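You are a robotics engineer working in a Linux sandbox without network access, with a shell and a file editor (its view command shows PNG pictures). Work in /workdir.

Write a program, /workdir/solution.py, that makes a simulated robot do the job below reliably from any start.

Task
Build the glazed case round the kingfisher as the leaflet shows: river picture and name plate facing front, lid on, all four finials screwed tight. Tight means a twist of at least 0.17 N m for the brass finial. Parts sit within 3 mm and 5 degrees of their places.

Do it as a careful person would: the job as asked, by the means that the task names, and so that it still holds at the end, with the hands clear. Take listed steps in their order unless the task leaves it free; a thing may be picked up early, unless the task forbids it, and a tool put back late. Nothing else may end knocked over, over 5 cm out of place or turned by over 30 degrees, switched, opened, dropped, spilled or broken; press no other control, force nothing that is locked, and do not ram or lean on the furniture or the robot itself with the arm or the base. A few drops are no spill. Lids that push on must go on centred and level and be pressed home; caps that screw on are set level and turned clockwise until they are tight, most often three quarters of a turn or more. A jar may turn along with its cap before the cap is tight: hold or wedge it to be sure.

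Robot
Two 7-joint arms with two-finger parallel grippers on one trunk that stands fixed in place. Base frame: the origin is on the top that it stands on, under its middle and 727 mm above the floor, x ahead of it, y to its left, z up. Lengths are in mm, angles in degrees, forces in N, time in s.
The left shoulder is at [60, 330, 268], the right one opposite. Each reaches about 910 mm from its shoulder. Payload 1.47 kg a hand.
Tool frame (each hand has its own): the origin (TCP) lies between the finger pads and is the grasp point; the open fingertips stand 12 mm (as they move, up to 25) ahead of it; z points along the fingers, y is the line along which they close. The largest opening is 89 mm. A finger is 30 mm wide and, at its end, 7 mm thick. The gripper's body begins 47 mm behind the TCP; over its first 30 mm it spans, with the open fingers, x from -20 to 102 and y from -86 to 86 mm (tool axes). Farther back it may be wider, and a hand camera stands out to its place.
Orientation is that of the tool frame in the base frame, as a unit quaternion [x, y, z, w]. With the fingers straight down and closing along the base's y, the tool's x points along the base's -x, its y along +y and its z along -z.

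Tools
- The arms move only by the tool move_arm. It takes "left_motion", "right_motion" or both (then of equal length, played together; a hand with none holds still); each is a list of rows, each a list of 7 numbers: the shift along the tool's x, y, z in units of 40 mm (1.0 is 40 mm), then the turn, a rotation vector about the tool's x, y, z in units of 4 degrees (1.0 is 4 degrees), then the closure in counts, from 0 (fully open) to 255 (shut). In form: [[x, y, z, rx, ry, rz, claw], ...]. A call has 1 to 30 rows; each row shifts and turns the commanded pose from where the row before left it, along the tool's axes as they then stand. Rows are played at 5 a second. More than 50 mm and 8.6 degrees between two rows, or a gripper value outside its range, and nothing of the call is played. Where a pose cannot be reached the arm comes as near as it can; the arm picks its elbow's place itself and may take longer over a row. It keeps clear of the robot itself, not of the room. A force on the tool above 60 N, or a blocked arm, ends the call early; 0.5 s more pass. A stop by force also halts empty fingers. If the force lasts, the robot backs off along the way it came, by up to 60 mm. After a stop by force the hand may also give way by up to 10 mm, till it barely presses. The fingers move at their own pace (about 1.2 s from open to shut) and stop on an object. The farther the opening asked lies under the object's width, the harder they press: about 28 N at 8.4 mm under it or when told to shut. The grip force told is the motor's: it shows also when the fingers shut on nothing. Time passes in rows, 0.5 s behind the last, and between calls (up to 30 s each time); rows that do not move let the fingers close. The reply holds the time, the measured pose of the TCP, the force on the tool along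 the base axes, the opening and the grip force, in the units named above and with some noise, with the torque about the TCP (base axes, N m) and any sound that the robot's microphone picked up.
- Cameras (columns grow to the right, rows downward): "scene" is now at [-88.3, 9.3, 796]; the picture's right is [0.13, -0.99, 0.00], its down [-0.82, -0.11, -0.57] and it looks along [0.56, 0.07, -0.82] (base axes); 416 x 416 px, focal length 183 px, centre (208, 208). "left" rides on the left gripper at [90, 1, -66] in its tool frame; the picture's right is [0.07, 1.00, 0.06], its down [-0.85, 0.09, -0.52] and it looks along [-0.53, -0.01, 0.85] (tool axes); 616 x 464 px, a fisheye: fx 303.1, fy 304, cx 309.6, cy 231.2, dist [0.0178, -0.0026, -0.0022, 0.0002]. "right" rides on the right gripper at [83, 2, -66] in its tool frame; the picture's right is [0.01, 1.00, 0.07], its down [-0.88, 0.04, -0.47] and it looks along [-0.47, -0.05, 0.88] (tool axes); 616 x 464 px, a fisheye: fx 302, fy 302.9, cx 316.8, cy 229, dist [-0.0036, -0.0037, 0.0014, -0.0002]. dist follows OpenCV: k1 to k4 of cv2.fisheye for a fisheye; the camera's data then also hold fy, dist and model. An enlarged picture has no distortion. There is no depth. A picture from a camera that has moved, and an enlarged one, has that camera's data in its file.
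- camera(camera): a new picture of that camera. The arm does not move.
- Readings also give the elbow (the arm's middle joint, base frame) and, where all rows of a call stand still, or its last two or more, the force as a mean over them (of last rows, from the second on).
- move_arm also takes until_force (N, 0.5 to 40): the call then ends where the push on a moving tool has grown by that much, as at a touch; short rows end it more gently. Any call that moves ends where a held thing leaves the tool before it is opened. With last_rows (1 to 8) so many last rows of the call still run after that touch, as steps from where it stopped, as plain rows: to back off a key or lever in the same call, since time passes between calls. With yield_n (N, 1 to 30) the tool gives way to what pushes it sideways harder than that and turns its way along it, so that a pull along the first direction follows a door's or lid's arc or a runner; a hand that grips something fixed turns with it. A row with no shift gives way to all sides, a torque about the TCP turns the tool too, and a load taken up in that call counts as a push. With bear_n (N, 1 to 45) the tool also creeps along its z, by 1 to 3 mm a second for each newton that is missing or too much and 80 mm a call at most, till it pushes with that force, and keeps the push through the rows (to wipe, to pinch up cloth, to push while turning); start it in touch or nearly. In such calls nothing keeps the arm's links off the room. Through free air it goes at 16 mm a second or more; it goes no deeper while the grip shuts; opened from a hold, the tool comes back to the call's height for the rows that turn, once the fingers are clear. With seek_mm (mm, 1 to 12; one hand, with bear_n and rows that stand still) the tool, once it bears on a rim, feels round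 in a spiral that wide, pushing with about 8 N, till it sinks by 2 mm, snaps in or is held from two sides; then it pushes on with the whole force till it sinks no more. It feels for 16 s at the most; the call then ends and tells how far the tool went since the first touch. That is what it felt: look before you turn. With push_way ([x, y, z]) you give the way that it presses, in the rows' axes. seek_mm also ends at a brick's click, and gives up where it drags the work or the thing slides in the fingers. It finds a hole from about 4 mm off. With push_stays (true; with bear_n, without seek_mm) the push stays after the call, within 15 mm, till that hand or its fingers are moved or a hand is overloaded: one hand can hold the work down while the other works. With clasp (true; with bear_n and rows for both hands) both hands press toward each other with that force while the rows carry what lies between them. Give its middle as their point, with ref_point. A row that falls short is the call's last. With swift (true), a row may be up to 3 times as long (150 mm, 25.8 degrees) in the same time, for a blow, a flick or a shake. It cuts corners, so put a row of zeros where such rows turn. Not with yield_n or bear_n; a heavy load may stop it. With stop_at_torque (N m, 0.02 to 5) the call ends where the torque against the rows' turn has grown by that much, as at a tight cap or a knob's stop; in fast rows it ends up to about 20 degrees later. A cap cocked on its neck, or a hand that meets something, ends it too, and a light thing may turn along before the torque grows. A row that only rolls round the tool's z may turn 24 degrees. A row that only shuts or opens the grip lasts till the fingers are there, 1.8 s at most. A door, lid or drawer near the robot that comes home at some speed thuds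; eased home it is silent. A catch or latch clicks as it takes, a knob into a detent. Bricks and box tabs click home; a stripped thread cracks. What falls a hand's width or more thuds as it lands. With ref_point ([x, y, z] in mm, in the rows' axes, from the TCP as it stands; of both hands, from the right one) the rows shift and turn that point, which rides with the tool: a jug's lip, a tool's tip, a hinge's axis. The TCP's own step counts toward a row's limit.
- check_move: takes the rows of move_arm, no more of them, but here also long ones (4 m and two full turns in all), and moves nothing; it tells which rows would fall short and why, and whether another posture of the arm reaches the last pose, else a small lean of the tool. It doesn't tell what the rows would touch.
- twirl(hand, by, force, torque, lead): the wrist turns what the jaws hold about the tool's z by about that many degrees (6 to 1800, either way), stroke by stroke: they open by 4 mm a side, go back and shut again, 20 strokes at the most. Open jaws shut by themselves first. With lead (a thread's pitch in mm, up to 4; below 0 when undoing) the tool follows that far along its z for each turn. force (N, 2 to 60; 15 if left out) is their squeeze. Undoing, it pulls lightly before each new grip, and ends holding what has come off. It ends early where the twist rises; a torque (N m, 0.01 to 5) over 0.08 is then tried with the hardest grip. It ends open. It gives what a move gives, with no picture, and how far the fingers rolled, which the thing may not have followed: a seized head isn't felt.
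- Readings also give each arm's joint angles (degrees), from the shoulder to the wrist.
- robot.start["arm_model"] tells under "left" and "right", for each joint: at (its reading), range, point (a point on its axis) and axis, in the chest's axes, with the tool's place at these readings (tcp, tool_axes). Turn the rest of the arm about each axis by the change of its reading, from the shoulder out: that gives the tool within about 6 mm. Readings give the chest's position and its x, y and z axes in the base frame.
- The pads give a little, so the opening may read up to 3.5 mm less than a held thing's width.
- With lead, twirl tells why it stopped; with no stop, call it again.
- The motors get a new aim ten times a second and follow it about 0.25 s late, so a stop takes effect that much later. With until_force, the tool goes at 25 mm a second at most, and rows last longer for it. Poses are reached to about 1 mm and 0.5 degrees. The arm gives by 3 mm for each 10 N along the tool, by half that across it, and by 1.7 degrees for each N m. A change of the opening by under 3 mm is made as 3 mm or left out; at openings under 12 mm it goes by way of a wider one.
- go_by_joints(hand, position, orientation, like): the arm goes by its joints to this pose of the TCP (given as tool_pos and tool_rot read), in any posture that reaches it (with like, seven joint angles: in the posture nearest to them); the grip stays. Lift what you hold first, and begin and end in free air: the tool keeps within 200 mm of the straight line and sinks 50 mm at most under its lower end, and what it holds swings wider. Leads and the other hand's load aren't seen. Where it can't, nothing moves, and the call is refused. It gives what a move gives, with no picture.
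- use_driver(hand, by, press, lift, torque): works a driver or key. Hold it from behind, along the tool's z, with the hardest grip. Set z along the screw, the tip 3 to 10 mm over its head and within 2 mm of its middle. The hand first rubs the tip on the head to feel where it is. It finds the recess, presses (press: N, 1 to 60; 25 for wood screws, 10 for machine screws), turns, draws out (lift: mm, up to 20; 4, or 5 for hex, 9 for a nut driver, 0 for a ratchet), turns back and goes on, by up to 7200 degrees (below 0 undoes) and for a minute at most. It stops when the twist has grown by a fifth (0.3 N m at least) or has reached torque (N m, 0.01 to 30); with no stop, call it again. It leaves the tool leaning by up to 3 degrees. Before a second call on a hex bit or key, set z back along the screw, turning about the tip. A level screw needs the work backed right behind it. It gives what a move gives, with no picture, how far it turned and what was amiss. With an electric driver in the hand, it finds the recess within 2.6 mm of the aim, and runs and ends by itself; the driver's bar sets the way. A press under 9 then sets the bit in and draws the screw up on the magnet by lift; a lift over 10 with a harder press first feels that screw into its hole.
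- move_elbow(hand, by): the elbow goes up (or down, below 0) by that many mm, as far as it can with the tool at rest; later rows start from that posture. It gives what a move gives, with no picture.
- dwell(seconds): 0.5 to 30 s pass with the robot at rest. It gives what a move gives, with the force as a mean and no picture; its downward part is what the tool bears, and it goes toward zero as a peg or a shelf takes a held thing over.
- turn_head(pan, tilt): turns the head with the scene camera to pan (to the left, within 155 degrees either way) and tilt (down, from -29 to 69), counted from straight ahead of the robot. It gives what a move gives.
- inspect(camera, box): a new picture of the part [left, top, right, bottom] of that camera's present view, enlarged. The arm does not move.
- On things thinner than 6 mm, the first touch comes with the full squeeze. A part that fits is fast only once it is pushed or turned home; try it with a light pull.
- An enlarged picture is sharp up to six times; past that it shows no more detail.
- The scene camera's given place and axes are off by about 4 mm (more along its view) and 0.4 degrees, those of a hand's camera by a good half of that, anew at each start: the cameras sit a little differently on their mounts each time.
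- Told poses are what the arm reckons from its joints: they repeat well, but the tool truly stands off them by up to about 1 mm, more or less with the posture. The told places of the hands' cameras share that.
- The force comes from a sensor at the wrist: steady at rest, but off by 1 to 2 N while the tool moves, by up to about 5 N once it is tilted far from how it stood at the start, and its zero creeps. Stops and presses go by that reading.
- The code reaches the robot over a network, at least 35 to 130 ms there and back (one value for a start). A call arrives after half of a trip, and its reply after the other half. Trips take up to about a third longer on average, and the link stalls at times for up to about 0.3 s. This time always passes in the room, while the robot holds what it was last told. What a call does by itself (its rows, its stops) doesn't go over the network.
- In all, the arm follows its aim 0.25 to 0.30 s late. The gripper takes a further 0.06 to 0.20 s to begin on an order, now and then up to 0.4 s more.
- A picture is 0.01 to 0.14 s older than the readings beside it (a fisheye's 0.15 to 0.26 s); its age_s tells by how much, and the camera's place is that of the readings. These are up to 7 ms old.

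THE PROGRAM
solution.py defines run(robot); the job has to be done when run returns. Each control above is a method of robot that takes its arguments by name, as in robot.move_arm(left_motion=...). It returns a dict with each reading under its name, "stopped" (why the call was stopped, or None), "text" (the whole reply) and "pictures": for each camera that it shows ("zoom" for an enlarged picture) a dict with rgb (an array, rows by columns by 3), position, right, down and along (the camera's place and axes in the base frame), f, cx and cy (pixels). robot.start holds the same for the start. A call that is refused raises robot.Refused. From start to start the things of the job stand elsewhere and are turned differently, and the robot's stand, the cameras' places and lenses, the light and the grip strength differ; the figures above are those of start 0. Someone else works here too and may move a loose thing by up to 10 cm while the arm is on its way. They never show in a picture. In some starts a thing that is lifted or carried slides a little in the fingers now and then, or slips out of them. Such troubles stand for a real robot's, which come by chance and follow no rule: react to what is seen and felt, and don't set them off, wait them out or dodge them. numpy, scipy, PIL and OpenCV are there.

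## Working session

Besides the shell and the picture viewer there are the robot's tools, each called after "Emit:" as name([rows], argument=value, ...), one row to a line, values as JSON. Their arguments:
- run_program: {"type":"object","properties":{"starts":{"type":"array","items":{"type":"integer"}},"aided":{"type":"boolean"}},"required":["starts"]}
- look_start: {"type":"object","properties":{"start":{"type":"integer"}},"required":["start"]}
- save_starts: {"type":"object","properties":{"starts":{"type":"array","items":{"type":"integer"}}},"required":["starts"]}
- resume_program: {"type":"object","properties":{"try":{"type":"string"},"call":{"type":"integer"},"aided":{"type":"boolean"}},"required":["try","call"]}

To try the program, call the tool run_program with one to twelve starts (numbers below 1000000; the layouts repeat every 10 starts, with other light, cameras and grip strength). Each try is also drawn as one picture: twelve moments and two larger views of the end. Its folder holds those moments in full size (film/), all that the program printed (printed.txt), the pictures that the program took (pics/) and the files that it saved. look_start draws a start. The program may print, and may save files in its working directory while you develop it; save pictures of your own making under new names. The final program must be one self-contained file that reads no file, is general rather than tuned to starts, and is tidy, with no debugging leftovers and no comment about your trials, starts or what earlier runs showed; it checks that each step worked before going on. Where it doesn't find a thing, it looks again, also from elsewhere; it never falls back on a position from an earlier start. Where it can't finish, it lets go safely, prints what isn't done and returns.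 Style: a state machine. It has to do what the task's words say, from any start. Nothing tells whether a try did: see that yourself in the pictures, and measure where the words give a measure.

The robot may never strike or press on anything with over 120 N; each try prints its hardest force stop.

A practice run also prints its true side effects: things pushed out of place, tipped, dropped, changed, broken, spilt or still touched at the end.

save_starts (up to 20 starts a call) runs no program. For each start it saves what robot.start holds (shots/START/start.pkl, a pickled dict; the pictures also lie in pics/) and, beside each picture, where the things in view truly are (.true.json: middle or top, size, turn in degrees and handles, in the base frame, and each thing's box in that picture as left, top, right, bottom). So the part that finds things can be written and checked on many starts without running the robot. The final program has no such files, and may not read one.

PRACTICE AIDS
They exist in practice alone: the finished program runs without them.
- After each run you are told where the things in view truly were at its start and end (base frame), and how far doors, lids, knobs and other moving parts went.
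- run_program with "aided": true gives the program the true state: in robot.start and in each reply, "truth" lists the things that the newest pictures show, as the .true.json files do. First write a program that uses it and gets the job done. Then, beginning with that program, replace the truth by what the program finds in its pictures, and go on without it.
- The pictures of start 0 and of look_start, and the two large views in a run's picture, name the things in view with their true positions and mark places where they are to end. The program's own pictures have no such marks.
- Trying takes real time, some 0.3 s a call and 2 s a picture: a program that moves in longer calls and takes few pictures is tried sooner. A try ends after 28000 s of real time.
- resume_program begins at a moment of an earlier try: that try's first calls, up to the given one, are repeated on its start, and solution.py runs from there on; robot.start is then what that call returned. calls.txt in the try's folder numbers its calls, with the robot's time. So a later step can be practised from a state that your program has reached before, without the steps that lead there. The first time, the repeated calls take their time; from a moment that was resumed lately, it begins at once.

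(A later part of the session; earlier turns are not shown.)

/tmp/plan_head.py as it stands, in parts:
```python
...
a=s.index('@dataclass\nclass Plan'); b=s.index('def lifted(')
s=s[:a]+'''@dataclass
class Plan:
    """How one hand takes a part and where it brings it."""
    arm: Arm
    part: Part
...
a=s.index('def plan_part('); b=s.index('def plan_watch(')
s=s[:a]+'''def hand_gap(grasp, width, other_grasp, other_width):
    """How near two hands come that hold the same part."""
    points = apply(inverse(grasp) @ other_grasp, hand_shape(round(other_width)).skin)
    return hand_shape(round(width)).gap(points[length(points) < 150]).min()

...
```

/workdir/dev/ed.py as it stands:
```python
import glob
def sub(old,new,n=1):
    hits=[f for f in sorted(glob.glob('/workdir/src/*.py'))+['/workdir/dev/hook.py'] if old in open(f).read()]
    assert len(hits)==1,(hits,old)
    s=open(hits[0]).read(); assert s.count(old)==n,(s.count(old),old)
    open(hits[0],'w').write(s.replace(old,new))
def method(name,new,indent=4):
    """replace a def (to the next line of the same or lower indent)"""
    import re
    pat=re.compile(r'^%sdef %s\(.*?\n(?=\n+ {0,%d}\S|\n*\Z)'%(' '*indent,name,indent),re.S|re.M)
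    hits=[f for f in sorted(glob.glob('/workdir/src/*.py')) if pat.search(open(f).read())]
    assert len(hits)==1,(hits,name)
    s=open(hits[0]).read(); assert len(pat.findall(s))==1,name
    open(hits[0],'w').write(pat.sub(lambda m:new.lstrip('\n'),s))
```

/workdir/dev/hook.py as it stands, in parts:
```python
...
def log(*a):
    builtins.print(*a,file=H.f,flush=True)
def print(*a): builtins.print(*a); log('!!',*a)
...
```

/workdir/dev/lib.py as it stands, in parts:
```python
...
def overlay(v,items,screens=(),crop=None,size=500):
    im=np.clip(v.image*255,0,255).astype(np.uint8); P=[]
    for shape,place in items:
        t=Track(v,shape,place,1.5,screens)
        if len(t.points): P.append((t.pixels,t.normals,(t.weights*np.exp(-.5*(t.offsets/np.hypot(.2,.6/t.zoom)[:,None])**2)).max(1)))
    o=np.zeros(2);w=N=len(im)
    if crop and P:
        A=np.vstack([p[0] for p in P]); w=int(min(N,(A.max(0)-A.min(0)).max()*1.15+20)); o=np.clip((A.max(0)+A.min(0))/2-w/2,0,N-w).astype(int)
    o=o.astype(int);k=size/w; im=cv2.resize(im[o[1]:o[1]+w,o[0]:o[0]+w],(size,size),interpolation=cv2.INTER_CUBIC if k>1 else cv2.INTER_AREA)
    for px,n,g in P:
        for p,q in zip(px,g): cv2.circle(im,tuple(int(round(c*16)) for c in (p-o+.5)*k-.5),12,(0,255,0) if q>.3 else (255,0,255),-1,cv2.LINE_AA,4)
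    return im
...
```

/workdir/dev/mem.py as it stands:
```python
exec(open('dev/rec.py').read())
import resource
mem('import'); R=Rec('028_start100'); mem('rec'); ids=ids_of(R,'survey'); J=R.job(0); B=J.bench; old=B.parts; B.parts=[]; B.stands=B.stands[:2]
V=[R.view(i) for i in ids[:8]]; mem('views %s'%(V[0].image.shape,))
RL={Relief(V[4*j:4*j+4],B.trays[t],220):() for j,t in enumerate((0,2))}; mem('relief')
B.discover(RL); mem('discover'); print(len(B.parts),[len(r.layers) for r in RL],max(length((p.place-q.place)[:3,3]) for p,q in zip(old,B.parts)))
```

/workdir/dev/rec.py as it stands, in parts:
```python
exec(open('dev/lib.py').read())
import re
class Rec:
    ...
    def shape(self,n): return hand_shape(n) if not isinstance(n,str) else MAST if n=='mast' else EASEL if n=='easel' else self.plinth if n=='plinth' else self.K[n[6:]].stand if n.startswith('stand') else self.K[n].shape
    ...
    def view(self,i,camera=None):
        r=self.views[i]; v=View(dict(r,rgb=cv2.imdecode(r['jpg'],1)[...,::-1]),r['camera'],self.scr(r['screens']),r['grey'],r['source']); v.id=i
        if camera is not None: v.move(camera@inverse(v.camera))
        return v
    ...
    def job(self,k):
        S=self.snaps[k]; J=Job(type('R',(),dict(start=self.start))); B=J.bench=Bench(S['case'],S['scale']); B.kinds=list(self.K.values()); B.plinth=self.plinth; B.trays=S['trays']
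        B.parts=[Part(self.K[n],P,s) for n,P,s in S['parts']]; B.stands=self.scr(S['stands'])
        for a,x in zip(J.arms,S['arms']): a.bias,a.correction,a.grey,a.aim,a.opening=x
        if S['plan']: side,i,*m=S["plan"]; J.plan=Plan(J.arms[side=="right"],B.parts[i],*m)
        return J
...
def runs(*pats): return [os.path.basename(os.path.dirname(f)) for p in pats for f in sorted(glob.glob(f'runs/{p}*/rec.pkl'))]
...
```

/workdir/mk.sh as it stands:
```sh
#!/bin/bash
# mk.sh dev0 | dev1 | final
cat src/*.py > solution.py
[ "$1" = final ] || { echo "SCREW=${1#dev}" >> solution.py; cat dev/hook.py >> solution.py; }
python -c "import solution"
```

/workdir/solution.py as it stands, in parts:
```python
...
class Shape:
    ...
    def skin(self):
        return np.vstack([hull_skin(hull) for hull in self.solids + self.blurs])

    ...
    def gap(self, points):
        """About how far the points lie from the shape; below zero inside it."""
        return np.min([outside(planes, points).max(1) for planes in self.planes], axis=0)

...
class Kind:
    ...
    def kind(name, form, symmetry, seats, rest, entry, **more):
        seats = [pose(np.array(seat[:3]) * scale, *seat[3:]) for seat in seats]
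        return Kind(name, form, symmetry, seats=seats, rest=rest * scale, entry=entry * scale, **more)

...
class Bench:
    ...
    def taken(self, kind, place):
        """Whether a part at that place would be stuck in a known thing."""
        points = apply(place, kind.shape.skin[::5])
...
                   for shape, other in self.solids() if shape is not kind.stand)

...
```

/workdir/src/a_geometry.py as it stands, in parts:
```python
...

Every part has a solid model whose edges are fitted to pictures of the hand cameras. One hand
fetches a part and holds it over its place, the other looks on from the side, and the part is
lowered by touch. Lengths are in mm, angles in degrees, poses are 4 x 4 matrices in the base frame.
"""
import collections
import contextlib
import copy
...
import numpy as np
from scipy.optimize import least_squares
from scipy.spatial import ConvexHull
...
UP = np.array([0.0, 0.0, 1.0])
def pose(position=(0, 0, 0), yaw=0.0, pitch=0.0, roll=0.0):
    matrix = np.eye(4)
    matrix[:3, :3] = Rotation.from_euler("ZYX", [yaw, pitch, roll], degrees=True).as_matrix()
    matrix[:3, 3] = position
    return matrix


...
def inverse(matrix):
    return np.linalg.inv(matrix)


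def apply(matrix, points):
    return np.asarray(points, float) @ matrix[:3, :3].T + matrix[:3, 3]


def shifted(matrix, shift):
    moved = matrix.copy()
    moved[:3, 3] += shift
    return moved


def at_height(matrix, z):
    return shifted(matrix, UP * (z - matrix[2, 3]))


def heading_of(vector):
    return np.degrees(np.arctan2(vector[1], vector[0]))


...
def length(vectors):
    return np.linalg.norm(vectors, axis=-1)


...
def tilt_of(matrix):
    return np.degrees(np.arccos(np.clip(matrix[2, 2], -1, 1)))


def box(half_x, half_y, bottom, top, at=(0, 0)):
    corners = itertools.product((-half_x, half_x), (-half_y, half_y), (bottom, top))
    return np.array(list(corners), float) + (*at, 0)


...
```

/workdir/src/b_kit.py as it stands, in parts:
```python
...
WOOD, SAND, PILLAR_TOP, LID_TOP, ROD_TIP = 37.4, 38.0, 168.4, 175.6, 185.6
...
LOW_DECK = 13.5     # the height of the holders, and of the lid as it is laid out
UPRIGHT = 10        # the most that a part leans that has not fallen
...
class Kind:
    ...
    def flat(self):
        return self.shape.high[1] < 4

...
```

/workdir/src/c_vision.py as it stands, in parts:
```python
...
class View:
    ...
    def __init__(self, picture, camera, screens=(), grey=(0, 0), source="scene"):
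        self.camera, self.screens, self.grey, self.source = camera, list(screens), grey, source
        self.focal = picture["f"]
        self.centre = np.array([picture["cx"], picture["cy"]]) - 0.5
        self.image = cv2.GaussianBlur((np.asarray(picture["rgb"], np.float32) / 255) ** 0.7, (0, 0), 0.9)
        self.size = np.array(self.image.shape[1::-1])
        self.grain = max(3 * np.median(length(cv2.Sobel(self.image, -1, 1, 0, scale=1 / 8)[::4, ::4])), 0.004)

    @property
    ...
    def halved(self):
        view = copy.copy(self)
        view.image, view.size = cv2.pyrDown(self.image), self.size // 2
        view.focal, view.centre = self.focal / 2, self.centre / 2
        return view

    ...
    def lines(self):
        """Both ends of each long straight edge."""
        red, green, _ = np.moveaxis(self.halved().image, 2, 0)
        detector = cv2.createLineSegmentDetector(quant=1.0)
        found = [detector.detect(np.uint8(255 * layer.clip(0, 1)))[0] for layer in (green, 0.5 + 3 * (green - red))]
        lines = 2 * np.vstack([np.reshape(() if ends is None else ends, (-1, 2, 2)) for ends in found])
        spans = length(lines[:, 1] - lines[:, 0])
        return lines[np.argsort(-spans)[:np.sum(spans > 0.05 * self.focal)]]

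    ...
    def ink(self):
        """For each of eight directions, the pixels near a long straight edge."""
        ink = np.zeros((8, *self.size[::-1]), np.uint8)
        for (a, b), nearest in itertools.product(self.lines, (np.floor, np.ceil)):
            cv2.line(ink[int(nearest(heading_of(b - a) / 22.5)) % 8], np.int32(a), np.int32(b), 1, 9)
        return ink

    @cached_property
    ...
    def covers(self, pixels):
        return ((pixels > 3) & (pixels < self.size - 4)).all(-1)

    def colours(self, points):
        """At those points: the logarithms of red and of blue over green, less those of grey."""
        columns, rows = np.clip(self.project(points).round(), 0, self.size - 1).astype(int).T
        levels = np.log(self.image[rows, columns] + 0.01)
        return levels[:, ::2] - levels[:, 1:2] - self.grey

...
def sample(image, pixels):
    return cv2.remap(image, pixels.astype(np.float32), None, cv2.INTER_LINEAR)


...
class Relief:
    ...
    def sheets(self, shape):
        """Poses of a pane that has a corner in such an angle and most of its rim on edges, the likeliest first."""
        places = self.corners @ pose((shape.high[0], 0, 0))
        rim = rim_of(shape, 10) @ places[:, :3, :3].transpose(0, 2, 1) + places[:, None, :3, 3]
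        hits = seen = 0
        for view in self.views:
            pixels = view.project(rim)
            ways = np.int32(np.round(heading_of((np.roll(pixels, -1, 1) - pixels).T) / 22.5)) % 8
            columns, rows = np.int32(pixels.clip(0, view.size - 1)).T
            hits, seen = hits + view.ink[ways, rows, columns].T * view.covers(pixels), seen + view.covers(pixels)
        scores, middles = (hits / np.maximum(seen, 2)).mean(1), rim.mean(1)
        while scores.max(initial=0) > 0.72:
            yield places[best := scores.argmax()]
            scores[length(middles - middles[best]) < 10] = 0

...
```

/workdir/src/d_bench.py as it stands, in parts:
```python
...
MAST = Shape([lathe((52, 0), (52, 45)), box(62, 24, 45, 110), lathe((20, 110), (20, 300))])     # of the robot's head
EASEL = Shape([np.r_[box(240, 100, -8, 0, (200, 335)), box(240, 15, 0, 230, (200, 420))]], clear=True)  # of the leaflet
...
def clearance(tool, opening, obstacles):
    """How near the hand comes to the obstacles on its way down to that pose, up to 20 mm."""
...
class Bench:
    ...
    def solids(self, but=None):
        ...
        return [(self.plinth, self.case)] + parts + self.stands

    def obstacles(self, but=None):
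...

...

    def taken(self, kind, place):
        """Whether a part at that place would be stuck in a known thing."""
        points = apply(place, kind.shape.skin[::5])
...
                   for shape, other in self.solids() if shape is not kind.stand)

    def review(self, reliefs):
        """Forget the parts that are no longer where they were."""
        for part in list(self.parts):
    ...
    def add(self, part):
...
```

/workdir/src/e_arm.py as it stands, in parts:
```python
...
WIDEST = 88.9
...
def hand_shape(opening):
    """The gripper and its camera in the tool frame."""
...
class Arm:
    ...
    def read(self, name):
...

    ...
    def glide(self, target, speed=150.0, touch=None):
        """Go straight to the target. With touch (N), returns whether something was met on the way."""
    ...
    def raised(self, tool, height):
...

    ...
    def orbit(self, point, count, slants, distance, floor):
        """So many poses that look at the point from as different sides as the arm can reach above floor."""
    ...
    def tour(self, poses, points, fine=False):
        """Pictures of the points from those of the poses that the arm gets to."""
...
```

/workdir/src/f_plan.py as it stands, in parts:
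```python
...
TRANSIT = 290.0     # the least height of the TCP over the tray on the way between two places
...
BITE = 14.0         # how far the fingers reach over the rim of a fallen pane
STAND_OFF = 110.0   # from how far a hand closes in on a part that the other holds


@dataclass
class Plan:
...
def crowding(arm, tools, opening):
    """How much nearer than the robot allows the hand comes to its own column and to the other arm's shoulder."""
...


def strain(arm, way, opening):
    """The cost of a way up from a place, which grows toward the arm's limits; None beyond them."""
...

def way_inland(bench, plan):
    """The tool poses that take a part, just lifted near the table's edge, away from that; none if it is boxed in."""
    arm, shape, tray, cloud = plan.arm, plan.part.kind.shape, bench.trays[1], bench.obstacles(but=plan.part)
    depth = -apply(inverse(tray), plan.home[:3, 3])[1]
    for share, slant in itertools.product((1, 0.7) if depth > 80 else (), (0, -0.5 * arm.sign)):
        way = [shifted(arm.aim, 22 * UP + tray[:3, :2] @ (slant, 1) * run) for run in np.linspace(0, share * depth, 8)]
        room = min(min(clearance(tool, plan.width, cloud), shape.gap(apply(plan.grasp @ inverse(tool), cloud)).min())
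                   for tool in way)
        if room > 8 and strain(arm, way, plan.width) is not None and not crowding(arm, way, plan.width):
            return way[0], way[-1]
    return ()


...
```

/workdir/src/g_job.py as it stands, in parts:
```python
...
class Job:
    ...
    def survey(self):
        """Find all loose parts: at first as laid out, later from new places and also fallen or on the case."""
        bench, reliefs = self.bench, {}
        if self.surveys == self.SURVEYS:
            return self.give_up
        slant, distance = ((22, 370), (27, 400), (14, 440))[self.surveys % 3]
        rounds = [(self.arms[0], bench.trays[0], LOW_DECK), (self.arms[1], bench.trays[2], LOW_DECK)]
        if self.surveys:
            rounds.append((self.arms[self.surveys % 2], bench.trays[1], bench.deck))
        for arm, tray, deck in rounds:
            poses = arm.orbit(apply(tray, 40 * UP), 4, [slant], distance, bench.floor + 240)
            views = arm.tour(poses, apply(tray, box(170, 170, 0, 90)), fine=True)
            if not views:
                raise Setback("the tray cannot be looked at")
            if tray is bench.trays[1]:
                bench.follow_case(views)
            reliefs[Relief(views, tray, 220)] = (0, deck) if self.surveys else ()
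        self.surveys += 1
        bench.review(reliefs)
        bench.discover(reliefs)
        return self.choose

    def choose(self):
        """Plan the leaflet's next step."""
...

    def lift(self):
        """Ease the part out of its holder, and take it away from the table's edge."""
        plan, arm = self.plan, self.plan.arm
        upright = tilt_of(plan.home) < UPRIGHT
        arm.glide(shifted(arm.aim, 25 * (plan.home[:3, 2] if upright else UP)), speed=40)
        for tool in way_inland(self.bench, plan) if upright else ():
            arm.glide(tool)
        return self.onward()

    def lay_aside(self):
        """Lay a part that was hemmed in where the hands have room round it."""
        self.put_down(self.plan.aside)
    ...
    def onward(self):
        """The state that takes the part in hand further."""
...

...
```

View /workdir/pics/m.png

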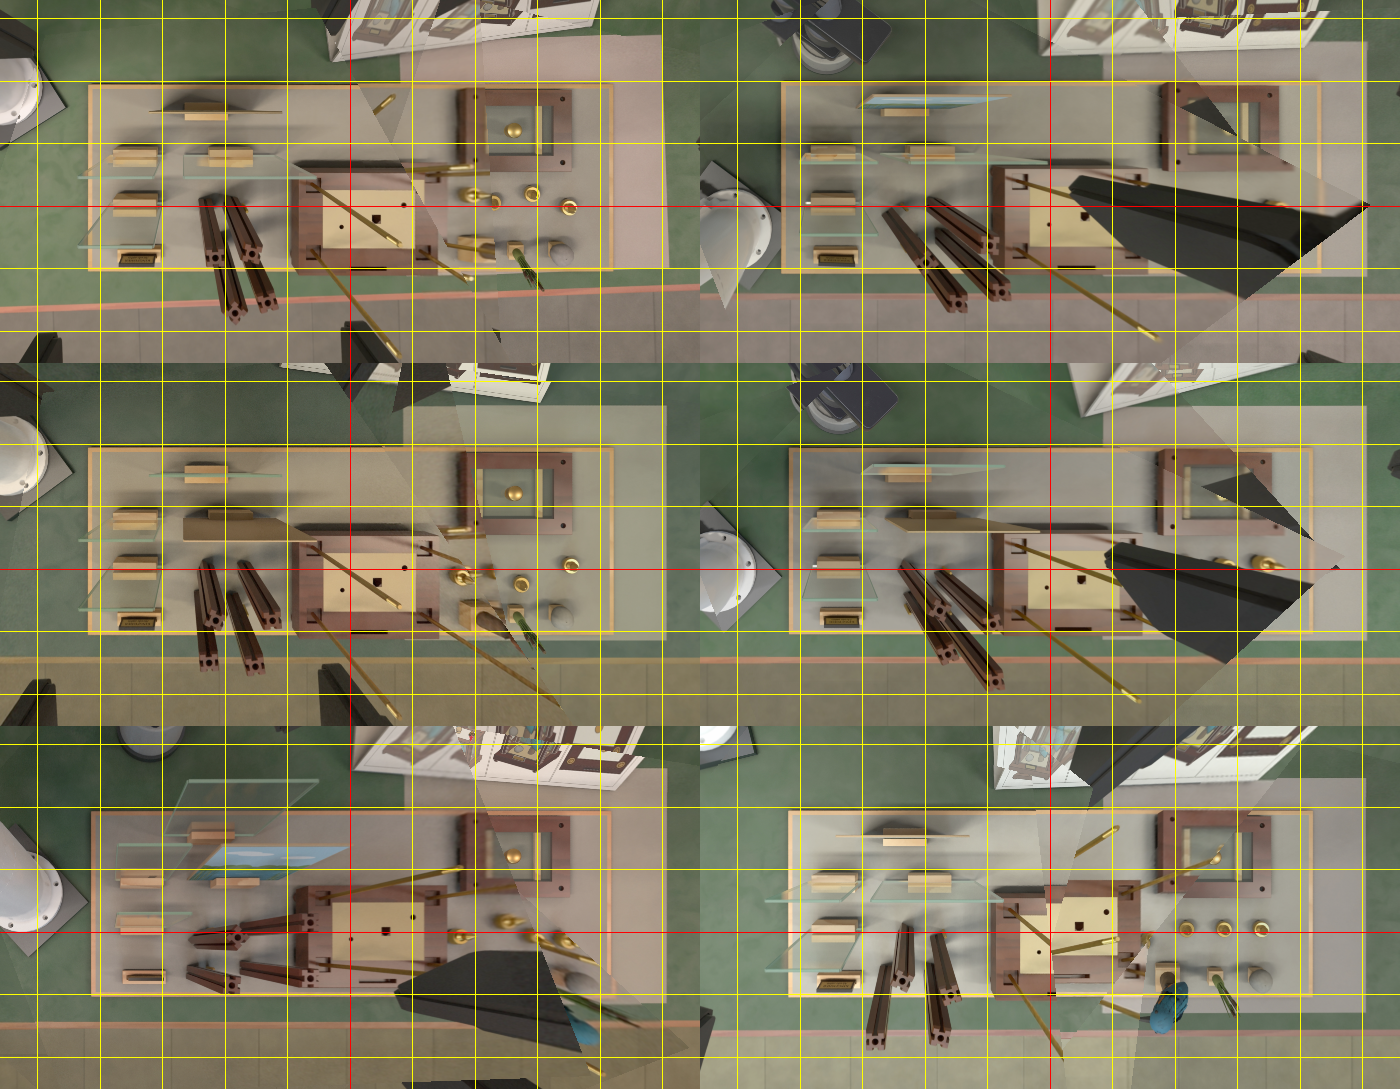

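```bash
cd /workdir && awk '/#741 t/,0' runs/028_start102/log.txt | grep -E "^   \[|!!|plan|SURVEY" | cut -c1-250 | head -n 24; echo; awk '/#548 t/,0' runs/028_start109/log.txt | grep -v "^   \[" | cut -c1-250 | tail -n 28
```

```text
SURVEY  #742 t 1098 real 2477
   [('lid', 252, 121, 8, 0), ('fin', 215, -2, 1, 0), ('fin', 269, -19, 0, 0), ('fin', 345, 10, 0, 0), ('fin', 160, -5, 0, 1)]
!! choose: no narrow pane is to be seen
SURVEY  #889 t 1217 real 2711
   [('lid', 252, 121, 8, 0), ('fin', 216, -2, 1, 0), ('fin', 269, -19, 1, 1), ('fin', 345, 10, 1, 0), ('fin', 160, -5, 1, 1)]
!! choose: no narrow pane is to be seen
SURVEY  #1036 t 1339 real 2945
   [('lid', 252, 121, 8, 0), ('fin', 216, -2, 1, 1), ('fin', 269, -19, 1, 1), ('fin', 345, 10, 0, 0), ('fin', 160, -5, 1, 1), ('nar', 467, 5, -9, 90)]
  plan left narrow pane lean 54 room 20.0 20.0 [-79.2   0.   34.8] RELAY
!! approach: the narrow pane is not where it was
SURVEY  #1189 t 1487 real 3209
   [('lid', 252, 121, 8, 0), ('fin', 215, -2, 1, 0), ('fin', 269, -19, 1, 0), ('fin', 345, 10, 1, 0), ('fin', 160, -5, 0, 1), ('nar', 70, 1, 35, 5)]
  plan left narrow pane lean 0 room 6.2 20.0 [-79.2   0.   34.8] 
  plan left lid lean 0 room 20.0 20.0 [  0.    0.  156.9] 
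!! carry: the part slipped out of the fingers
SURVEY  #1387 t 1696 real 3607
   [('fin', 215, -2, 1, 0), ('fin', 269, -18, 1, 1), ('fin', 345, 10, 1, 0), ('fin', 160, -5, 1, 1), ('lid', 252, 121, 8, 0), ('pil', 80, 47, 35, 0), ('pil', 80, -47, 35, 0)]
  plan left pillar lean 0 room 6.2 13.2 [79.2 48.4 31.1] 
!! press: the pillar sticks 124 mm over its seat
!! press: the pillar sticks 122 mm over its seat
!! press: the pillar sticks 122 mm over its seat
!! press: the pillar sticks 124 mm over its seat
!! press: the pillar sticks 122 mm over its seat
!! press: the pillar sticks 122 mm over its seat

RECOVER narrow pane #731 t 1012 real 2082
WAKE  #731 t 1012 real 2082
    #732 l move P [ 79.2  -0.1 319.9] F [-0.4 -0.1 -1.2] w 14.8  
SURVEY  #734 t 1022 real 2089
CHOOSE  #881 t 1171 real 2600
!! choose: no narrow pane is to be seen
RECOVER  #881 t 1171 real 2600
WAKE  #881 t 1171 real 2600
SURVEY  #881 t 1171 real 2600
CHOOSE  #1028 t 1297 real 2822
!! choose: no narrow pane is to be seen
RECOVER  #1028 t 1297 real 2822
WAKE  #1028 t 1297 real 2822
SURVEY  #1028 t 1297 real 2822
CHOOSE  #1175 t 1417 real 3036
!! choose: no narrow pane is to be seen
RECOVER  #1175 t 1417 real 3036
WAKE  #1175 t 1417 real 3036
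SURVEY  #1175 t 1417 real 3036
!! survey: the tray cannot be looked at
RECOVER  #1273 t 1498 real 3171
WAKE  #1273 t 1498 real 3171
SURVEY  #1273 t 1498 real 3171
!! survey: the tray cannot be looked at
GIVE_UP  #1371 t 1575 real 3301
WAKE  #1371 t 1575 real 3301
!! Not done: narrow pane x 1, lid x 1, finial x 4
!! sim 1575 real 3301
```

```bash
cd /workdir && cat > /tmp/t.py <<'EOF'
exec(open('dev/rec.py').read())
for n in ['028_start100','028_start101','028_start102','028_start109']:
    R=Rec(n); J=R.job(0); B=J.bench
    print(n,[[len(a.orbit(apply(B.trays[t],40*UP),11,[s],d,B.floor+240)) for a,t in((J.arms[0],0),(J.arms[1],2),(J.arms[0],1),(J.arms[1],1))] for s,d in ((22,370),(27,400),(14,440),(15,410))])
R=Rec('028_start102')
for k,S in enumerate(R.snaps):
    if S['call']>1180 and S['call']<1400: print(k,S['state'],S['call'],[(np.round(apply(inverse(S['case'])@P,[0*UP,120*UP])).tolist(),round(heading_of((inverse(S['case'])@P)[:,0])),s is not None) for n,P,s in S['parts'] if n=='narrow pane'])
EOF
python /tmp/t.py; awk '/#1189 t/,0' runs/028_start102/log.txt | head -n 32 | cut -c1-200
```

```text
028_start100 [[11, 11, 11, 11], [7, 11, 11, 6], [11, 11, 11, 11], [11, 11, 11, 11]]
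028_start101 [[10, 11, 11, 11], [6, 11, 11, 11], [10, 11, 11, 11], [11, 11, 11, 11]]
028_start102 [[8, 11, 11, 11], [6, 11, 8, 8], [6, 11, 11, 11], [11, 11, 11, 11]]
028_start109 [[11, 11, 11, 6], [11, 11, 11, 4], [11, 11, 11, 0], [11, 11, 11, 0]]
30 choose 1183 [([[79.0, -0.0, 35.0], [79.0, 0.0, 155.0]], -90, True), ([[467.0, 5.0, -9.0], [468.0, -115.0, -9.0]], 0, False)]
31 recover 1187 [([[79.0, -0.0, 35.0], [79.0, 0.0, 155.0]], -90, True), ([[468.0, -115.0, -10.0], [468.0, 5.0, -7.0]], -180, False)]
32 choose 1336 [([[79.0, -0.0, 35.0], [79.0, 0.0, 155.0]], -90, True), ([[70.0, 1.0, 35.0], [79.0, 2.0, 155.0]], -90, False)]
33 insert 1361 [([[79.0, -0.0, 35.0], [79.0, 0.0, 155.0]], -90, True), ([[-79.0, 0.0, 179.0], [-79.0, 0.0, 299.0]], -90, False)]
34 choose 1371 [([[79.0, -0.0, 35.0], [79.0, 0.0, 155.0]], -90, True), ([[-79.0, -0.0, 36.0], [-80.0, 0.0, 156.0]], -90, True)]
35 recover 1384 [([[79.0, -0.0, 35.0], [79.0, 0.0, 155.0]], -90, True), ([[-79.0, -0.0, 36.0], [-80.0, 0.0, 156.0]], -90, True)]
SURVEY  #1189 t 1487 real 3209
   [('lid', 252, 121, 8, 0), ('fin', 215, -2, 1, 0), ('fin', 269, -19, 1, 0), ('fin', 345, 10, 1, 0), ('fin', 160, -5, 0, 1), ('nar', 70, 1, 35, 5)]
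CHOOSE  #1336 t 1609 real 3451
  plan left narrow pane lean 0 room 6.2 20.0 [-79.2   0.   34.8] 
APPROACH narrow pane #1336 t 1609 real 3451
    #1337 l move P [271.9 372.9 374.8] F [-0.1  0.9  1.2] w 14.8  
  fit170 narrow pane v[208] q 1.00 [-0.   0.2  0. ] [-0.   0.  -0.2]
    #1341 l move P [ 83.1   1.8 196.3] F [-0.2  0.9  1.3] w 14.8  
  fit171 narrow pane v[209] q 1.00 [-0.   0.3  0. ] [0.2 0.  0.1]
    #1344 l move P [ 83.    1.7 196.4] F [0.3 0.7 1.2] w 14.8  
PICK narrow pane #1344 t 1627 real 3470
    #1345 l move P [ 79.6   1.8 152.1] F [0.  1.  1.2] w 14.8 6 
    #1346 l move P [ 81.4   1.9 152. ] F [1.7 2.7 1. ] w 3.3  
LIFT narrow pane #1346 t 1631 real 3476
    #1347 l move P [ 81.5   1.7 177.4] F [ 1.3  0.7 -2.1] w 3.3  
CARRY narrow pane #1347 t 1633 real 3482
    #1348 l move P [ 81.    2.2 318. ] F [0.3 0.7 0.3] w 3.0  
ALIGN narrow pane #1350 t 1638 real 3497
  fit172 plinth v[210, 211, 212] q 0.65 [ 0.  -0.2 -0.7] [-0.  -0.1  0. ]
  fit173 plinth v[210] q 0.82 [-0.1  0.2  0.8] [-0.1  0.  -0. ]
  fit174 plinth v[211, 212] q 0.61 [-0.6 -0.3 -0.6] [-0.1 -0.  -0. ]
  fit175 narrow pane v[210, 211, 212] q 0.67 [ 2.7 -0.2 -0.1] [ 0.2 -0.2 -0.1]
    #1356 l move P [-79.3   2.9 295.5] F [0.1 0.7 0.9] w 3.0  
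  fit176 plinth v[213, 214, 215] q 0.66 [-0.5 -0.  -0.5] [-0.  -0.   0.1]
  fit177 plinth v[213] q 0.83 [-0.1  0.3  0.3] [-0.1  0.  -0.1]
  fit178 plinth v[214, 215] q 0.61 [-0.1 -0.2 -0.6] [-0. -0. -0.]
  fit179 narrow pane v[213, 214, 215] q 0.66 [0.  0.3 0. ] [-0.2  0.  -0. ]
    #1361 l move P [-78.9   2.7 277.2] F [-0.1  0.6  0.9] w 3.0 6 
INSERT narrow pane #1361 t 1649 real 3523
    #1362 l move P [-78.9   2.6 277.2] F [0.2 0.7 0.7] w 3.0  
    #1363 l move P [-78.6   2.5 259.8] F [-0.2  0.8  0.8] w 3.0 4 
PRESS narrow pane #1363 t 1654 real 3533
```

```bash
cd /workdir && cat > /tmp/t.py <<'EOF'
exec(open('dev/rec.py').read())
R=Rec('028_start102'); J=R.job(32); B=J.bench; a,b=[p for p in B.parts if p.kind.name=='narrow pane']; K=a.kind; B.parts.remove(b)
pts=apply(b.place,K.shape.skin[::5]); g=K.shape.gap(apply(inverse(a.place),pts)); print(B.taken(K,b.place),(g<3).mean(),len(g),np.histogram(K.shape.skin[::5,2],6)[0],np.histogram(K.shape.skin[::5,1],3)[0],K.sheet)
print(inverse(B.case)@a.place,inverse(B.case)@b.place,[(p.kind.name,p.seat is not None) for p in J.bench.parts])
EOF
python /tmp/t.py; grep -n "0.35" runs/028_start102/solution.py
```

```text
False 0.3188405797101449 138 [27 20 21 21 22 27] [134   1   3] True
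[[-0.    1.   -0.   79.39]
 [-1.   -0.    0.   -0.04]
 [ 0.    0.    1.   34.99]
 [ 0.    0.    0.    1.  ]] [[ 0.    1.    0.08 69.79]
 [-1.   -0.    0.01  0.77]
 [ 0.01 -0.08  1.   35.46]
 [ 0.    0.    0.    1.  ]] [('lid', False), ('backdrop', True), ('wide pane', True), ('narrow pane', True), ('pillar', True), ('pillar', True), ('pillar', True), ('name plate', True), ('pebble', True), ('kingfisher', True), ('reed tuft', True), ('finial', False), ('finial', False), ('finial', False), ('finial', False), ('pillar', True)]
829:        return any((shape.gap(apply(inverse(other), points)) < 3).mean() > (0.35 if kind.sheet else 0.6)
```

```bash
cd /workdir && cat > /tmp/e.py <<'EOF'
exec(open('dev/ed.py').read())
method('way_inland','''
def height_map(points, half):
    """The highest of the points over each cell of a square round the origin."""
    heights = np.full((2 * half + 1,) * 2, -1e3)
    np.maximum.at(heights, cell_of(points, half), points[:, 2])
    return heights


def cell_of(points, half):
    return tuple(np.int16(points[..., axis] / CELL + half + 0.5).clip(0, 2 * half) for axis in (0, 1))


def peril(ways):
    """A measure of the harm that a fall does on ways (case's frame); the table ends just in front of the tray."""
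    _, y, z = np.moveaxis(np.linspace(ways[:-1], ways[1:], 7)[1::2], -1, 0)
    return (length(np.diff(ways, axis=0)) * (0.05 + np.exp(-(y + 90).clip(0) / (15 + 0.45 * z)).mean(0))).sum(0)


def low_way(bench, plan):
    """Tool poses that take the part in hand toward its seat in two legs, low and far from the table's edge."""
    arm, back = plan.arm, inverse(bench.case)
    skin = apply(back @ arm.aim @ inverse(plan.grasp), plan.part.kind.shape.skin)
    foot = np.r_[skin[:, :2].mean(0), skin[:, 2].min()]
    belly = height_map(foot - np.r_[skin, apply(back @ arm.aim, hand_shape(round(plan.width)).skin)], 45)
    ground = grey_dilation(height_map(apply(back, bench.obstacles(but=plan.part)), 100), size=5)
    least = (grey_dilation(ground, footprint=belly > -1e3, structure=belly) + 15).clip(max(foot[2], LOWEST))

    def tool_at(point):
        return shifted(arm.aim, bench.case[:3, :3] @ (point - foot))

    def in_reach(spot):
        tools = tool_at(spot), arm.raised(tool_at(spot), bench.floor + TRANSIT)
        return strain(arm, tools, plan.width) is not None and not crowding(arm, tools, plan.width)

    spots = foot + 35 * np.array(list(itertools.product(range(-14, 15), range(8), [0])))
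    spots = np.array([foot] + [spot for spot in spots if abs(spot[0]) < 360 and spot[1] < 160 and in_reach(spot)])
    legs = np.array([least[cell_of(np.linspace(spot, spots, 64), 100)].max(0) for spot in spots])
    bend, end = np.indices(legs.shape).reshape(2, -1)
    ways = spots[[0 * bend, 0 * bend, bend, bend, end, end, end]]
    ways[1:3, :, 2], ways[3:5, :, 2], ways[5:, :, 2] = legs[0, bend], legs[bend, end], ROD_TIP * bench.scale + 28
    ways[6, :, :2] = plan.seat[:2, 3]
    way = ways[:5, peril(ways).argmin()]
    return [tool_at(point) for before, point in zip(way, way[1:]) if length(point - before) > 3]
''',0)
sub('''STAND_OFF = 110.0   # from how far a hand closes in on a part that the other holds
''','''STAND_OFF = 110.0   # from how far a hand closes in on a part that the other holds
LOWEST = 33.0       # the least height at which a part is carried
CELL = 5.0          # of height maps
''')
sub('''from scipy.optimize''','''from scipy.ndimage import grey_dilation
from scipy.optimize''')
method('lift','''
    def lift(self):
        """Ease the part out of its holder; if all that is on the tray is known, carry it low toward the case."""
        plan, arm, bench = self.plan, self.plan.arm, self.bench
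        arm.glide(shifted(arm.aim, 25 * (plan.home[:3, 2] if tilt_of(plan.home) < UPRIGHT else UP)), speed=40)
        if not plan.rescue and not any(map(bench.missing, bench.kinds)):
            with contextlib.suppress(Blocked):
                for tool in low_way(bench, plan):
                    arm.glide(tool)
        return self.onward()
''')
method('taken','''
    def taken(self, kind, place):
        """Whether a part at that place would be stuck in a known thing, or share its top edge with one."""
        top = np.linspace((-1, 0, 0.98), (1, 0, 0.98), 9) * kind.shape.high
        probes = [(kind.shape.skin[::5], 3)] + [(top, 0.5)] * kind.sheet
        return any((shape.gap(apply(inverse(other) @ place, points)) < gap).mean() > (0.4 if kind.sheet else 0.6)
                   for shape, other in self.solids() if shape is not kind.stand for points, gap in probes)
''')
sub('''        slant, distance = ((22, 370), (27, 400), (14, 440))[self.surveys % 3]
        rounds = [(self.arms[0], bench.trays[0], LOW_DECK), (self.arms[1], bench.trays[2], LOW_DECK)]
        if self.surveys:
            rounds.append((self.arms[self.surveys % 2], bench.trays[1], bench.deck))
        for arm, tray, deck in rounds:
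            poses = arm.orbit(apply(tray, 40 * UP), 4, [slant], distance, bench.floor + 240)
            views = arm.tour(poses, apply(tray, box(170, 170, 0, 90)), fine=True)
''','''        earlier, self.surveys = self.surveys, self.surveys + 1
        slant, distance = ((22, 370), (27, 400), (14, 440))[earlier % 3]
        rounds = [(self.arms[0], bench.trays[0], LOW_DECK), (self.arms[1], bench.trays[2], LOW_DECK)]
        if earlier:
            rounds.append((self.arms[earlier % 2], bench.trays[1], bench.deck))
        for arm, tray, deck in rounds:
            orbit = apply(tray, 40 * UP), 4, [slant], distance, bench.floor + 240
            arm = arm if len(arm.orbit(*orbit)) == 4 else arm.other
            views = arm.tour(arm.orbit(*orbit), apply(tray, box(170, 170, 0, 90)), fine=True)
''')
sub('''(0, deck) if self.surveys else ()
        self.surveys += 1
''','''(0, deck) if earlier else ()
''')
EOF
python /tmp/e.py && ./mk.sh dev1 && cat > dev/plan_test.py <<'EOF'
exec(open('dev/rec.py').read())
for n in runs(*sys.argv[1:]):
    R=Rec(n); J=R.job(0); B=J.bench; ps=B.parts; B.parts=[]; B.stands=[(MAST,pose()),(EASEL,B.case)]; print(n)
    for p in ps: B.add(p)
    while True:
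        try:
            if J.choose()!=J.approach: break
        except Setback as e: print('FAIL %s'%e); break
        p=J.plan; a=p.arm; a.aim=shifted(p.home@p.grasp,25*UP); t0=time.time(); w=low_way(B,p); t0=time.time()-t0; C=B.obstacles(p.part); S=p.part.kind.shape
        W=[a.aim]+w; room=min([min(clearance(T,p.width,C),S.gap(apply(p.grasp@inverse(T),C)).min()) for A,Z in zip(W,W[1:]) if length((A-Z)[:2,3])>1 for T in np.linspace(A,Z,15)],default=99)
        print(' %-4s %s%2.0f'%(p.part.kind.name[:3],a.side[0],180-tilt_of(p.grasp)),*['(%.0f %.0f %.0f)'%(*(inverse(B.case)@T@inverse(p.grasp))[:2,3],apply(inverse(B.case)@T@inverse(p.grasp),S.corners)[:,2].min()) for T in W],'>',p.seat[:2,3].round(),'room %.0f %.1fs'%(room,t0),flush=True)
        p.part.seat=p.seat; p.part.place=B.case@p.seat
EOF
export OMP_NUM_THREADS=1 OPENBLAS_NUM_THREADS=1; (python dev/plan_test.py 028_start101 > /tmp/p0.txt 2>&1 & python dev/plan_test.py 028_start109 > /tmp/p1.txt 2>&1; wait); cat /tmp/p0.txt /tmp/p1.txt
```

```text
028_start101
 nam  r36 (-344 -73 29) (-344 -73 33) (-344 -38 33) (-344 -38 143) (-134 137 143) > [  0. -74.] room 14 0.6s
 peb  l12 (336 -67 30) (336 -67 46) (301 143 46) (301 143 53) (-14 143 53) > [-40. -11.] room 15 0.4s
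 ree  l24 (269 -67 31) (199 73 33) (59 108 33) > [52. 21.] room 16 0.5s
 kin  l12 (192 -67 29) (192 -67 45) (157 143 45) (157 143 60) (17 108 60) > [11.  0.] room 7 0.4s
 pil  r 0 (-190 5 24) (-190 5 37) (-155 40 37) (-155 40 143) (-15 145 143) > [81. 50.] room 14 0.8s
 pil  r 0 (-257 -13 24) (-257 -13 44) (-152 57 44) (-152 57 143) (23 127 143) > [ 81. -50.] room 11 0.5s
 pil  r 0 (-223 -57 24) (-223 -57 37) (-223 48 37) (-223 48 51) (-118 48 51) > [-81. -50.] room 15 0.8s
 pil  r 0 (-178 -44 24) (-178 -44 37) (-178 26 37) (-178 26 41) (-143 61 41) > [-81.  50.] room 14 1.0s
 bac  r 0 (-239 158 29) (-239 158 37) (-204 158 37) (-29 158 37) > [ 0. 50.] room 14 0.3s
 wid  r 0 (-201 86 30) (-201 86 37) (-96 121 37) (-96 121 51) (-26 86 51) > [  0. -50.] room 14 0.5s
 nar  r12 (-349 86 29) (-349 86 37) (-69 121 37) (-69 121 41) (71 86 41) > [81.  0.] room 14 0.3s
 nar  r12 (-349 9 30) (-349 9 37) (-139 114 37) (-139 114 73) (-104 79 73) > [-81.   0.] room 14 0.4s
 lid  l 0 (259 125 33) (259 125 51) (119 160 51) (119 160 105) (49 160 105) > [0. 0.] room 15 0.3s
 fin  l 0 (340 1 26) (340 1 35) (165 141 35) (165 141 93) (95 141 93) > [81. 50.] room 17 0.3s
 fin  l 0 (286 -10 26) (286 -10 33) (146 130 33) (146 130 177) (111 95 177) > [ 81. -50.] room 16 0.3s
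 fin  l 0 (206 0 26) (206 0 33) (171 140 33) (171 140 98) (-39 140 98) > [-81. -50.] room 15 0.4s
 fin  l12 (168 -5 25) (168 -5 33) (168 135 33) (168 135 108) (63 135 108) > [-81.  50.] room 14 0.4s
028_start109
 nam  r 0 (-335 -70 28) (-335 -70 68) (-335 -35 68) (-335 -35 140) (-125 140 140) > [  0. -72.] room 15 0.7s
 peb  l12 (326 -65 29) (326 -65 39) (291 145 39) (291 145 47) (-24 145 47) > [-39. -11.] room 12 0.5s
 ree  l24 (260 -65 30) (225 75 33) (85 145 33) > [50. 20.] room 17 0.5s
 kin  l12 (186 -65 28) (186 -65 34) (151 145 34) (151 145 54) (11 110 54) > [11.  0.] room 9 0.5s
 pil  l 0 (-232 5 24) (-232 5 46) (-197 40 46) (-197 40 139) (13 145 139) > [79. 48.] room 15 0.4s
 pil  l 0 (-192 -56 24) (-192 -56 43) (-157 -56 43) (-157 -56 54) (-87 14 54) > [ 79. -48.] room 15 0.5s
 pil  r12 (-181 -10 24) (-181 -10 36) (-146 25 36) (-146 25 86) (-111 25 86) > [-79. -48.] room 15 1.0s
 pil  r 0 (-261 -60 24) (-261 -60 36) (-191 45 36) (-191 45 54) (-121 45 54) > [-79.  48.] room 15 1.1s
 bac  r12 (-232 154 28) (-232 154 36) (-197 154 36) (-22 154 36) > [ 0. 48.] room 15 0.3s
 wid  l 0 (-195 84 29) (-195 84 36) (-125 84 36) (-125 84 42) (-20 84 42) > [  0. -48.] room 15 0.3s
 nar  l 0 (-339 84 29) (-339 84 36) (-94 119 36) (-94 119 40) (81 84 40) > [79.  0.] room 15 0.2s
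 nar  r 0 (-339 9 29) (-339 9 36) (-129 114 36) (-129 114 72) (-94 79 72) > [-79.   0.] room 14 0.5s
 lid  l 0 (251 121 33) (251 121 50) (111 156 50) (111 156 100) (41 156 100) > [ 0. -0.] room 15 0.3s
 fin  l 0 (331 9 25) (331 9 33) (296 79 33) (121 149 33) > [79. 48.] room 20 0.3s
 fin  l 0 (273 9 25) (273 9 33) (203 114 33) (98 149 33) > [ 79. -48.] room 15 0.4s
 fin  l 0 (216 9 25) (216 9 33) (181 149 33) (181 149 132) (-29 114 132) > [-79. -48.] room 15 0.4s
 fin  l12 (148 -12 25) (148 -12 54) (148 128 54) (148 128 118) (-62 128 118) > [-79.  48.] room 11 0.4s
```

```bash
cd /workdir && cat > /tmp/e.py <<'EOF'
exec(open('dev/ed.py').read())
method('lift','''
    def lift(self):
        """Ease the part out of its holder, and carry it low toward the case if all that is on the tray is known.

        A pane that the fingers cannot span goes straight up instead, since it is lost once it lies flat.
        """
        plan, bench = self.plan, self.bench
        arm, kind = plan.arm, plan.part.kind
        arm.glide(shifted(arm.aim, 25 * (plan.home[:3, 2] if tilt_of(plan.home) < UPRIGHT else UP)), speed=40)
        too_wide = kind.sheet and 2 * kind.shape.high[0] > WIDEST
        if not (plan.rescue or too_wide or any(map(bench.missing, bench.kinds))):
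            with contextlib.suppress(Blocked):
                for tool in low_way(bench, plan):
                    arm.glide(tool)
        return self.onward()
''')
sub('''        tools = tool_at(spot), arm.raised(tool_at(spot), bench.floor + TRANSIT)
''','''        tools = tool_at(spot), at_height(tool_at(spot), bench.floor + TRANSIT + 35)
''')
# memory
sub('''        self.image = cv2.GaussianBlur((np.asarray(picture["rgb"], np.float32) / 255) ** 0.7, (0, 0), 0.9)
        self.size = np.array(self.image.shape[1::-1])
        self.grain = max(3 * np.median(length(cv2.Sobel(self.image, -1, 1, 0, scale=1 / 8)[::4, ::4])), 0.004)
''','''        levels = cv2.GaussianBlur((np.asarray(picture["rgb"], np.float32) / 255) ** 0.7, (0, 0), 0.9)
        self.image, self.size = np.uint16(WHITE * levels), np.array(levels.shape[1::-1])
        self.grain = max(3 * np.median(length(cv2.Sobel(levels, -1, 1, 0, scale=1 / 8)[::4, ::4])), 0.004)
''')
sub('''pictures

class View:''','''pictures

WHITE = np.float32(2 ** 15)     # in a view's image


class View:''')
sub('''np.moveaxis(self.halved().image, 2, 0)''','''np.moveaxis(self.halved().image / WHITE, 2, 0)''')
sub('''np.log(self.image[rows, columns] + 0.01)''','''np.log(self.image[rows, columns] / WHITE + 0.01)''')
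sub('''None, cv2.INTER_LINEAR)''','''None, cv2.INTER_LINEAR) / WHITE''')
sub('''        """For each of eight directions, the pixels near a long straight edge."""
        ink = np.zeros((8, *self.size[::-1]), np.uint8)
''','''        """The pixels near a long straight edge, with a bit for each of eight directions."""
        ink = np.zeros((8, *self.size[::-1]), np.uint8)
''')
sub('''        return ink
''','''        return np.packbits(ink, axis=0, bitorder="little")[0]
''')
sub('''            hits, seen = hits + view.ink[ways, rows, columns].T * view.covers(pixels), seen + view.covers(pixels)
''','''            covered = view.covers(pixels)
            hits, seen = hits + (view.ink[rows, columns] >> ways & 1).T * covered, seen + covered
''')
s=open('dev/lib.py').read().replace("v.image*255","v.image/WHITE*255"); open('dev/lib.py','w').write(s)
EOF
python /tmp/e.py && ./mk.sh dev1 && grep -n "\.image" src/*.py | cut -c1-140; python dev/mem.py; python dev/sheet_test.py 026_start4 028_start102 2>&1 | tail -n 8 | cut -c1-200
```

```text
src/c_vision.py:14:        self.image, self.size = np.uint16(WHITE * levels), np.array(levels.shape[1::-1])
src/c_vision.py:27:        view.image, view.size = cv2.pyrDown(self.image), self.size // 2
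src/c_vision.py:41:        red, green, _ = np.moveaxis(self.halved().image / WHITE, 2, 0)
src/c_vision.py:70:        levels = np.log(self.image[rows, columns] / WHITE + 0.01)
src/c_vision.py:131:        image = self.view.image
src/c_vision.py:238:                dx, dy = (cv2.Sobel(sample(view.image, pixels), -1, *order, scale=1 / 8) for order in ((1, 0), (0, 1)))
src/d_bench.py:47:    levels = sample(view.image, view.project(points[:, shown])).mean(2) + 0.01
import ['98780', '98780'] 1s
rec ['142944', '142944'] 1s
views (1540, 1540, 3) ['341736', '341736'] 1s
relief ['342248', '342248'] 1s
discover ['357400', '357400'] 18s
17 [10, 10] 0.04039338843167047
028_start102 [3041, 1436, 4571] 2s
   backdrop  false []
   wide pane  false []
   narrow pane  false []
```

```bash
cd /workdir && python dev/sheet_test.py 025_start40 025_start41 2>&1 | cut -c1-200; cp -r src /tmp/src_029
```

```text
025_start40 [4659, 9799, 5863] 3s
   backdrop  [t93 q1.00 ink0.94 r0 d1.7 t92] false []
   wide pane  [t93 q0.69 ink0.92 r1 d1.9 t87] false []
   narrow pane  [t90 q0.66 ink0.88 r0 d1.9 t91] [t90 MISS] false ['0.58/0.84[-352, 133, -2]', '0.50/0.78[-136, 171, 11]']
025_start41 [6649, 7153, 9917] 3s
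   backdrop  false []
   wide pane  [t89 q0.78 ink0.96 r0 d1.3 t89] false []
   narrow pane  [t102 q0.65 ink0.82 r1 d2.2 t102] [t96 q0.67 ink0.80 r2 d0.4 t96] false ['0.45/0.74[-260, 36, 25]', '0.12/0.85[-353, 54, -17]']
```

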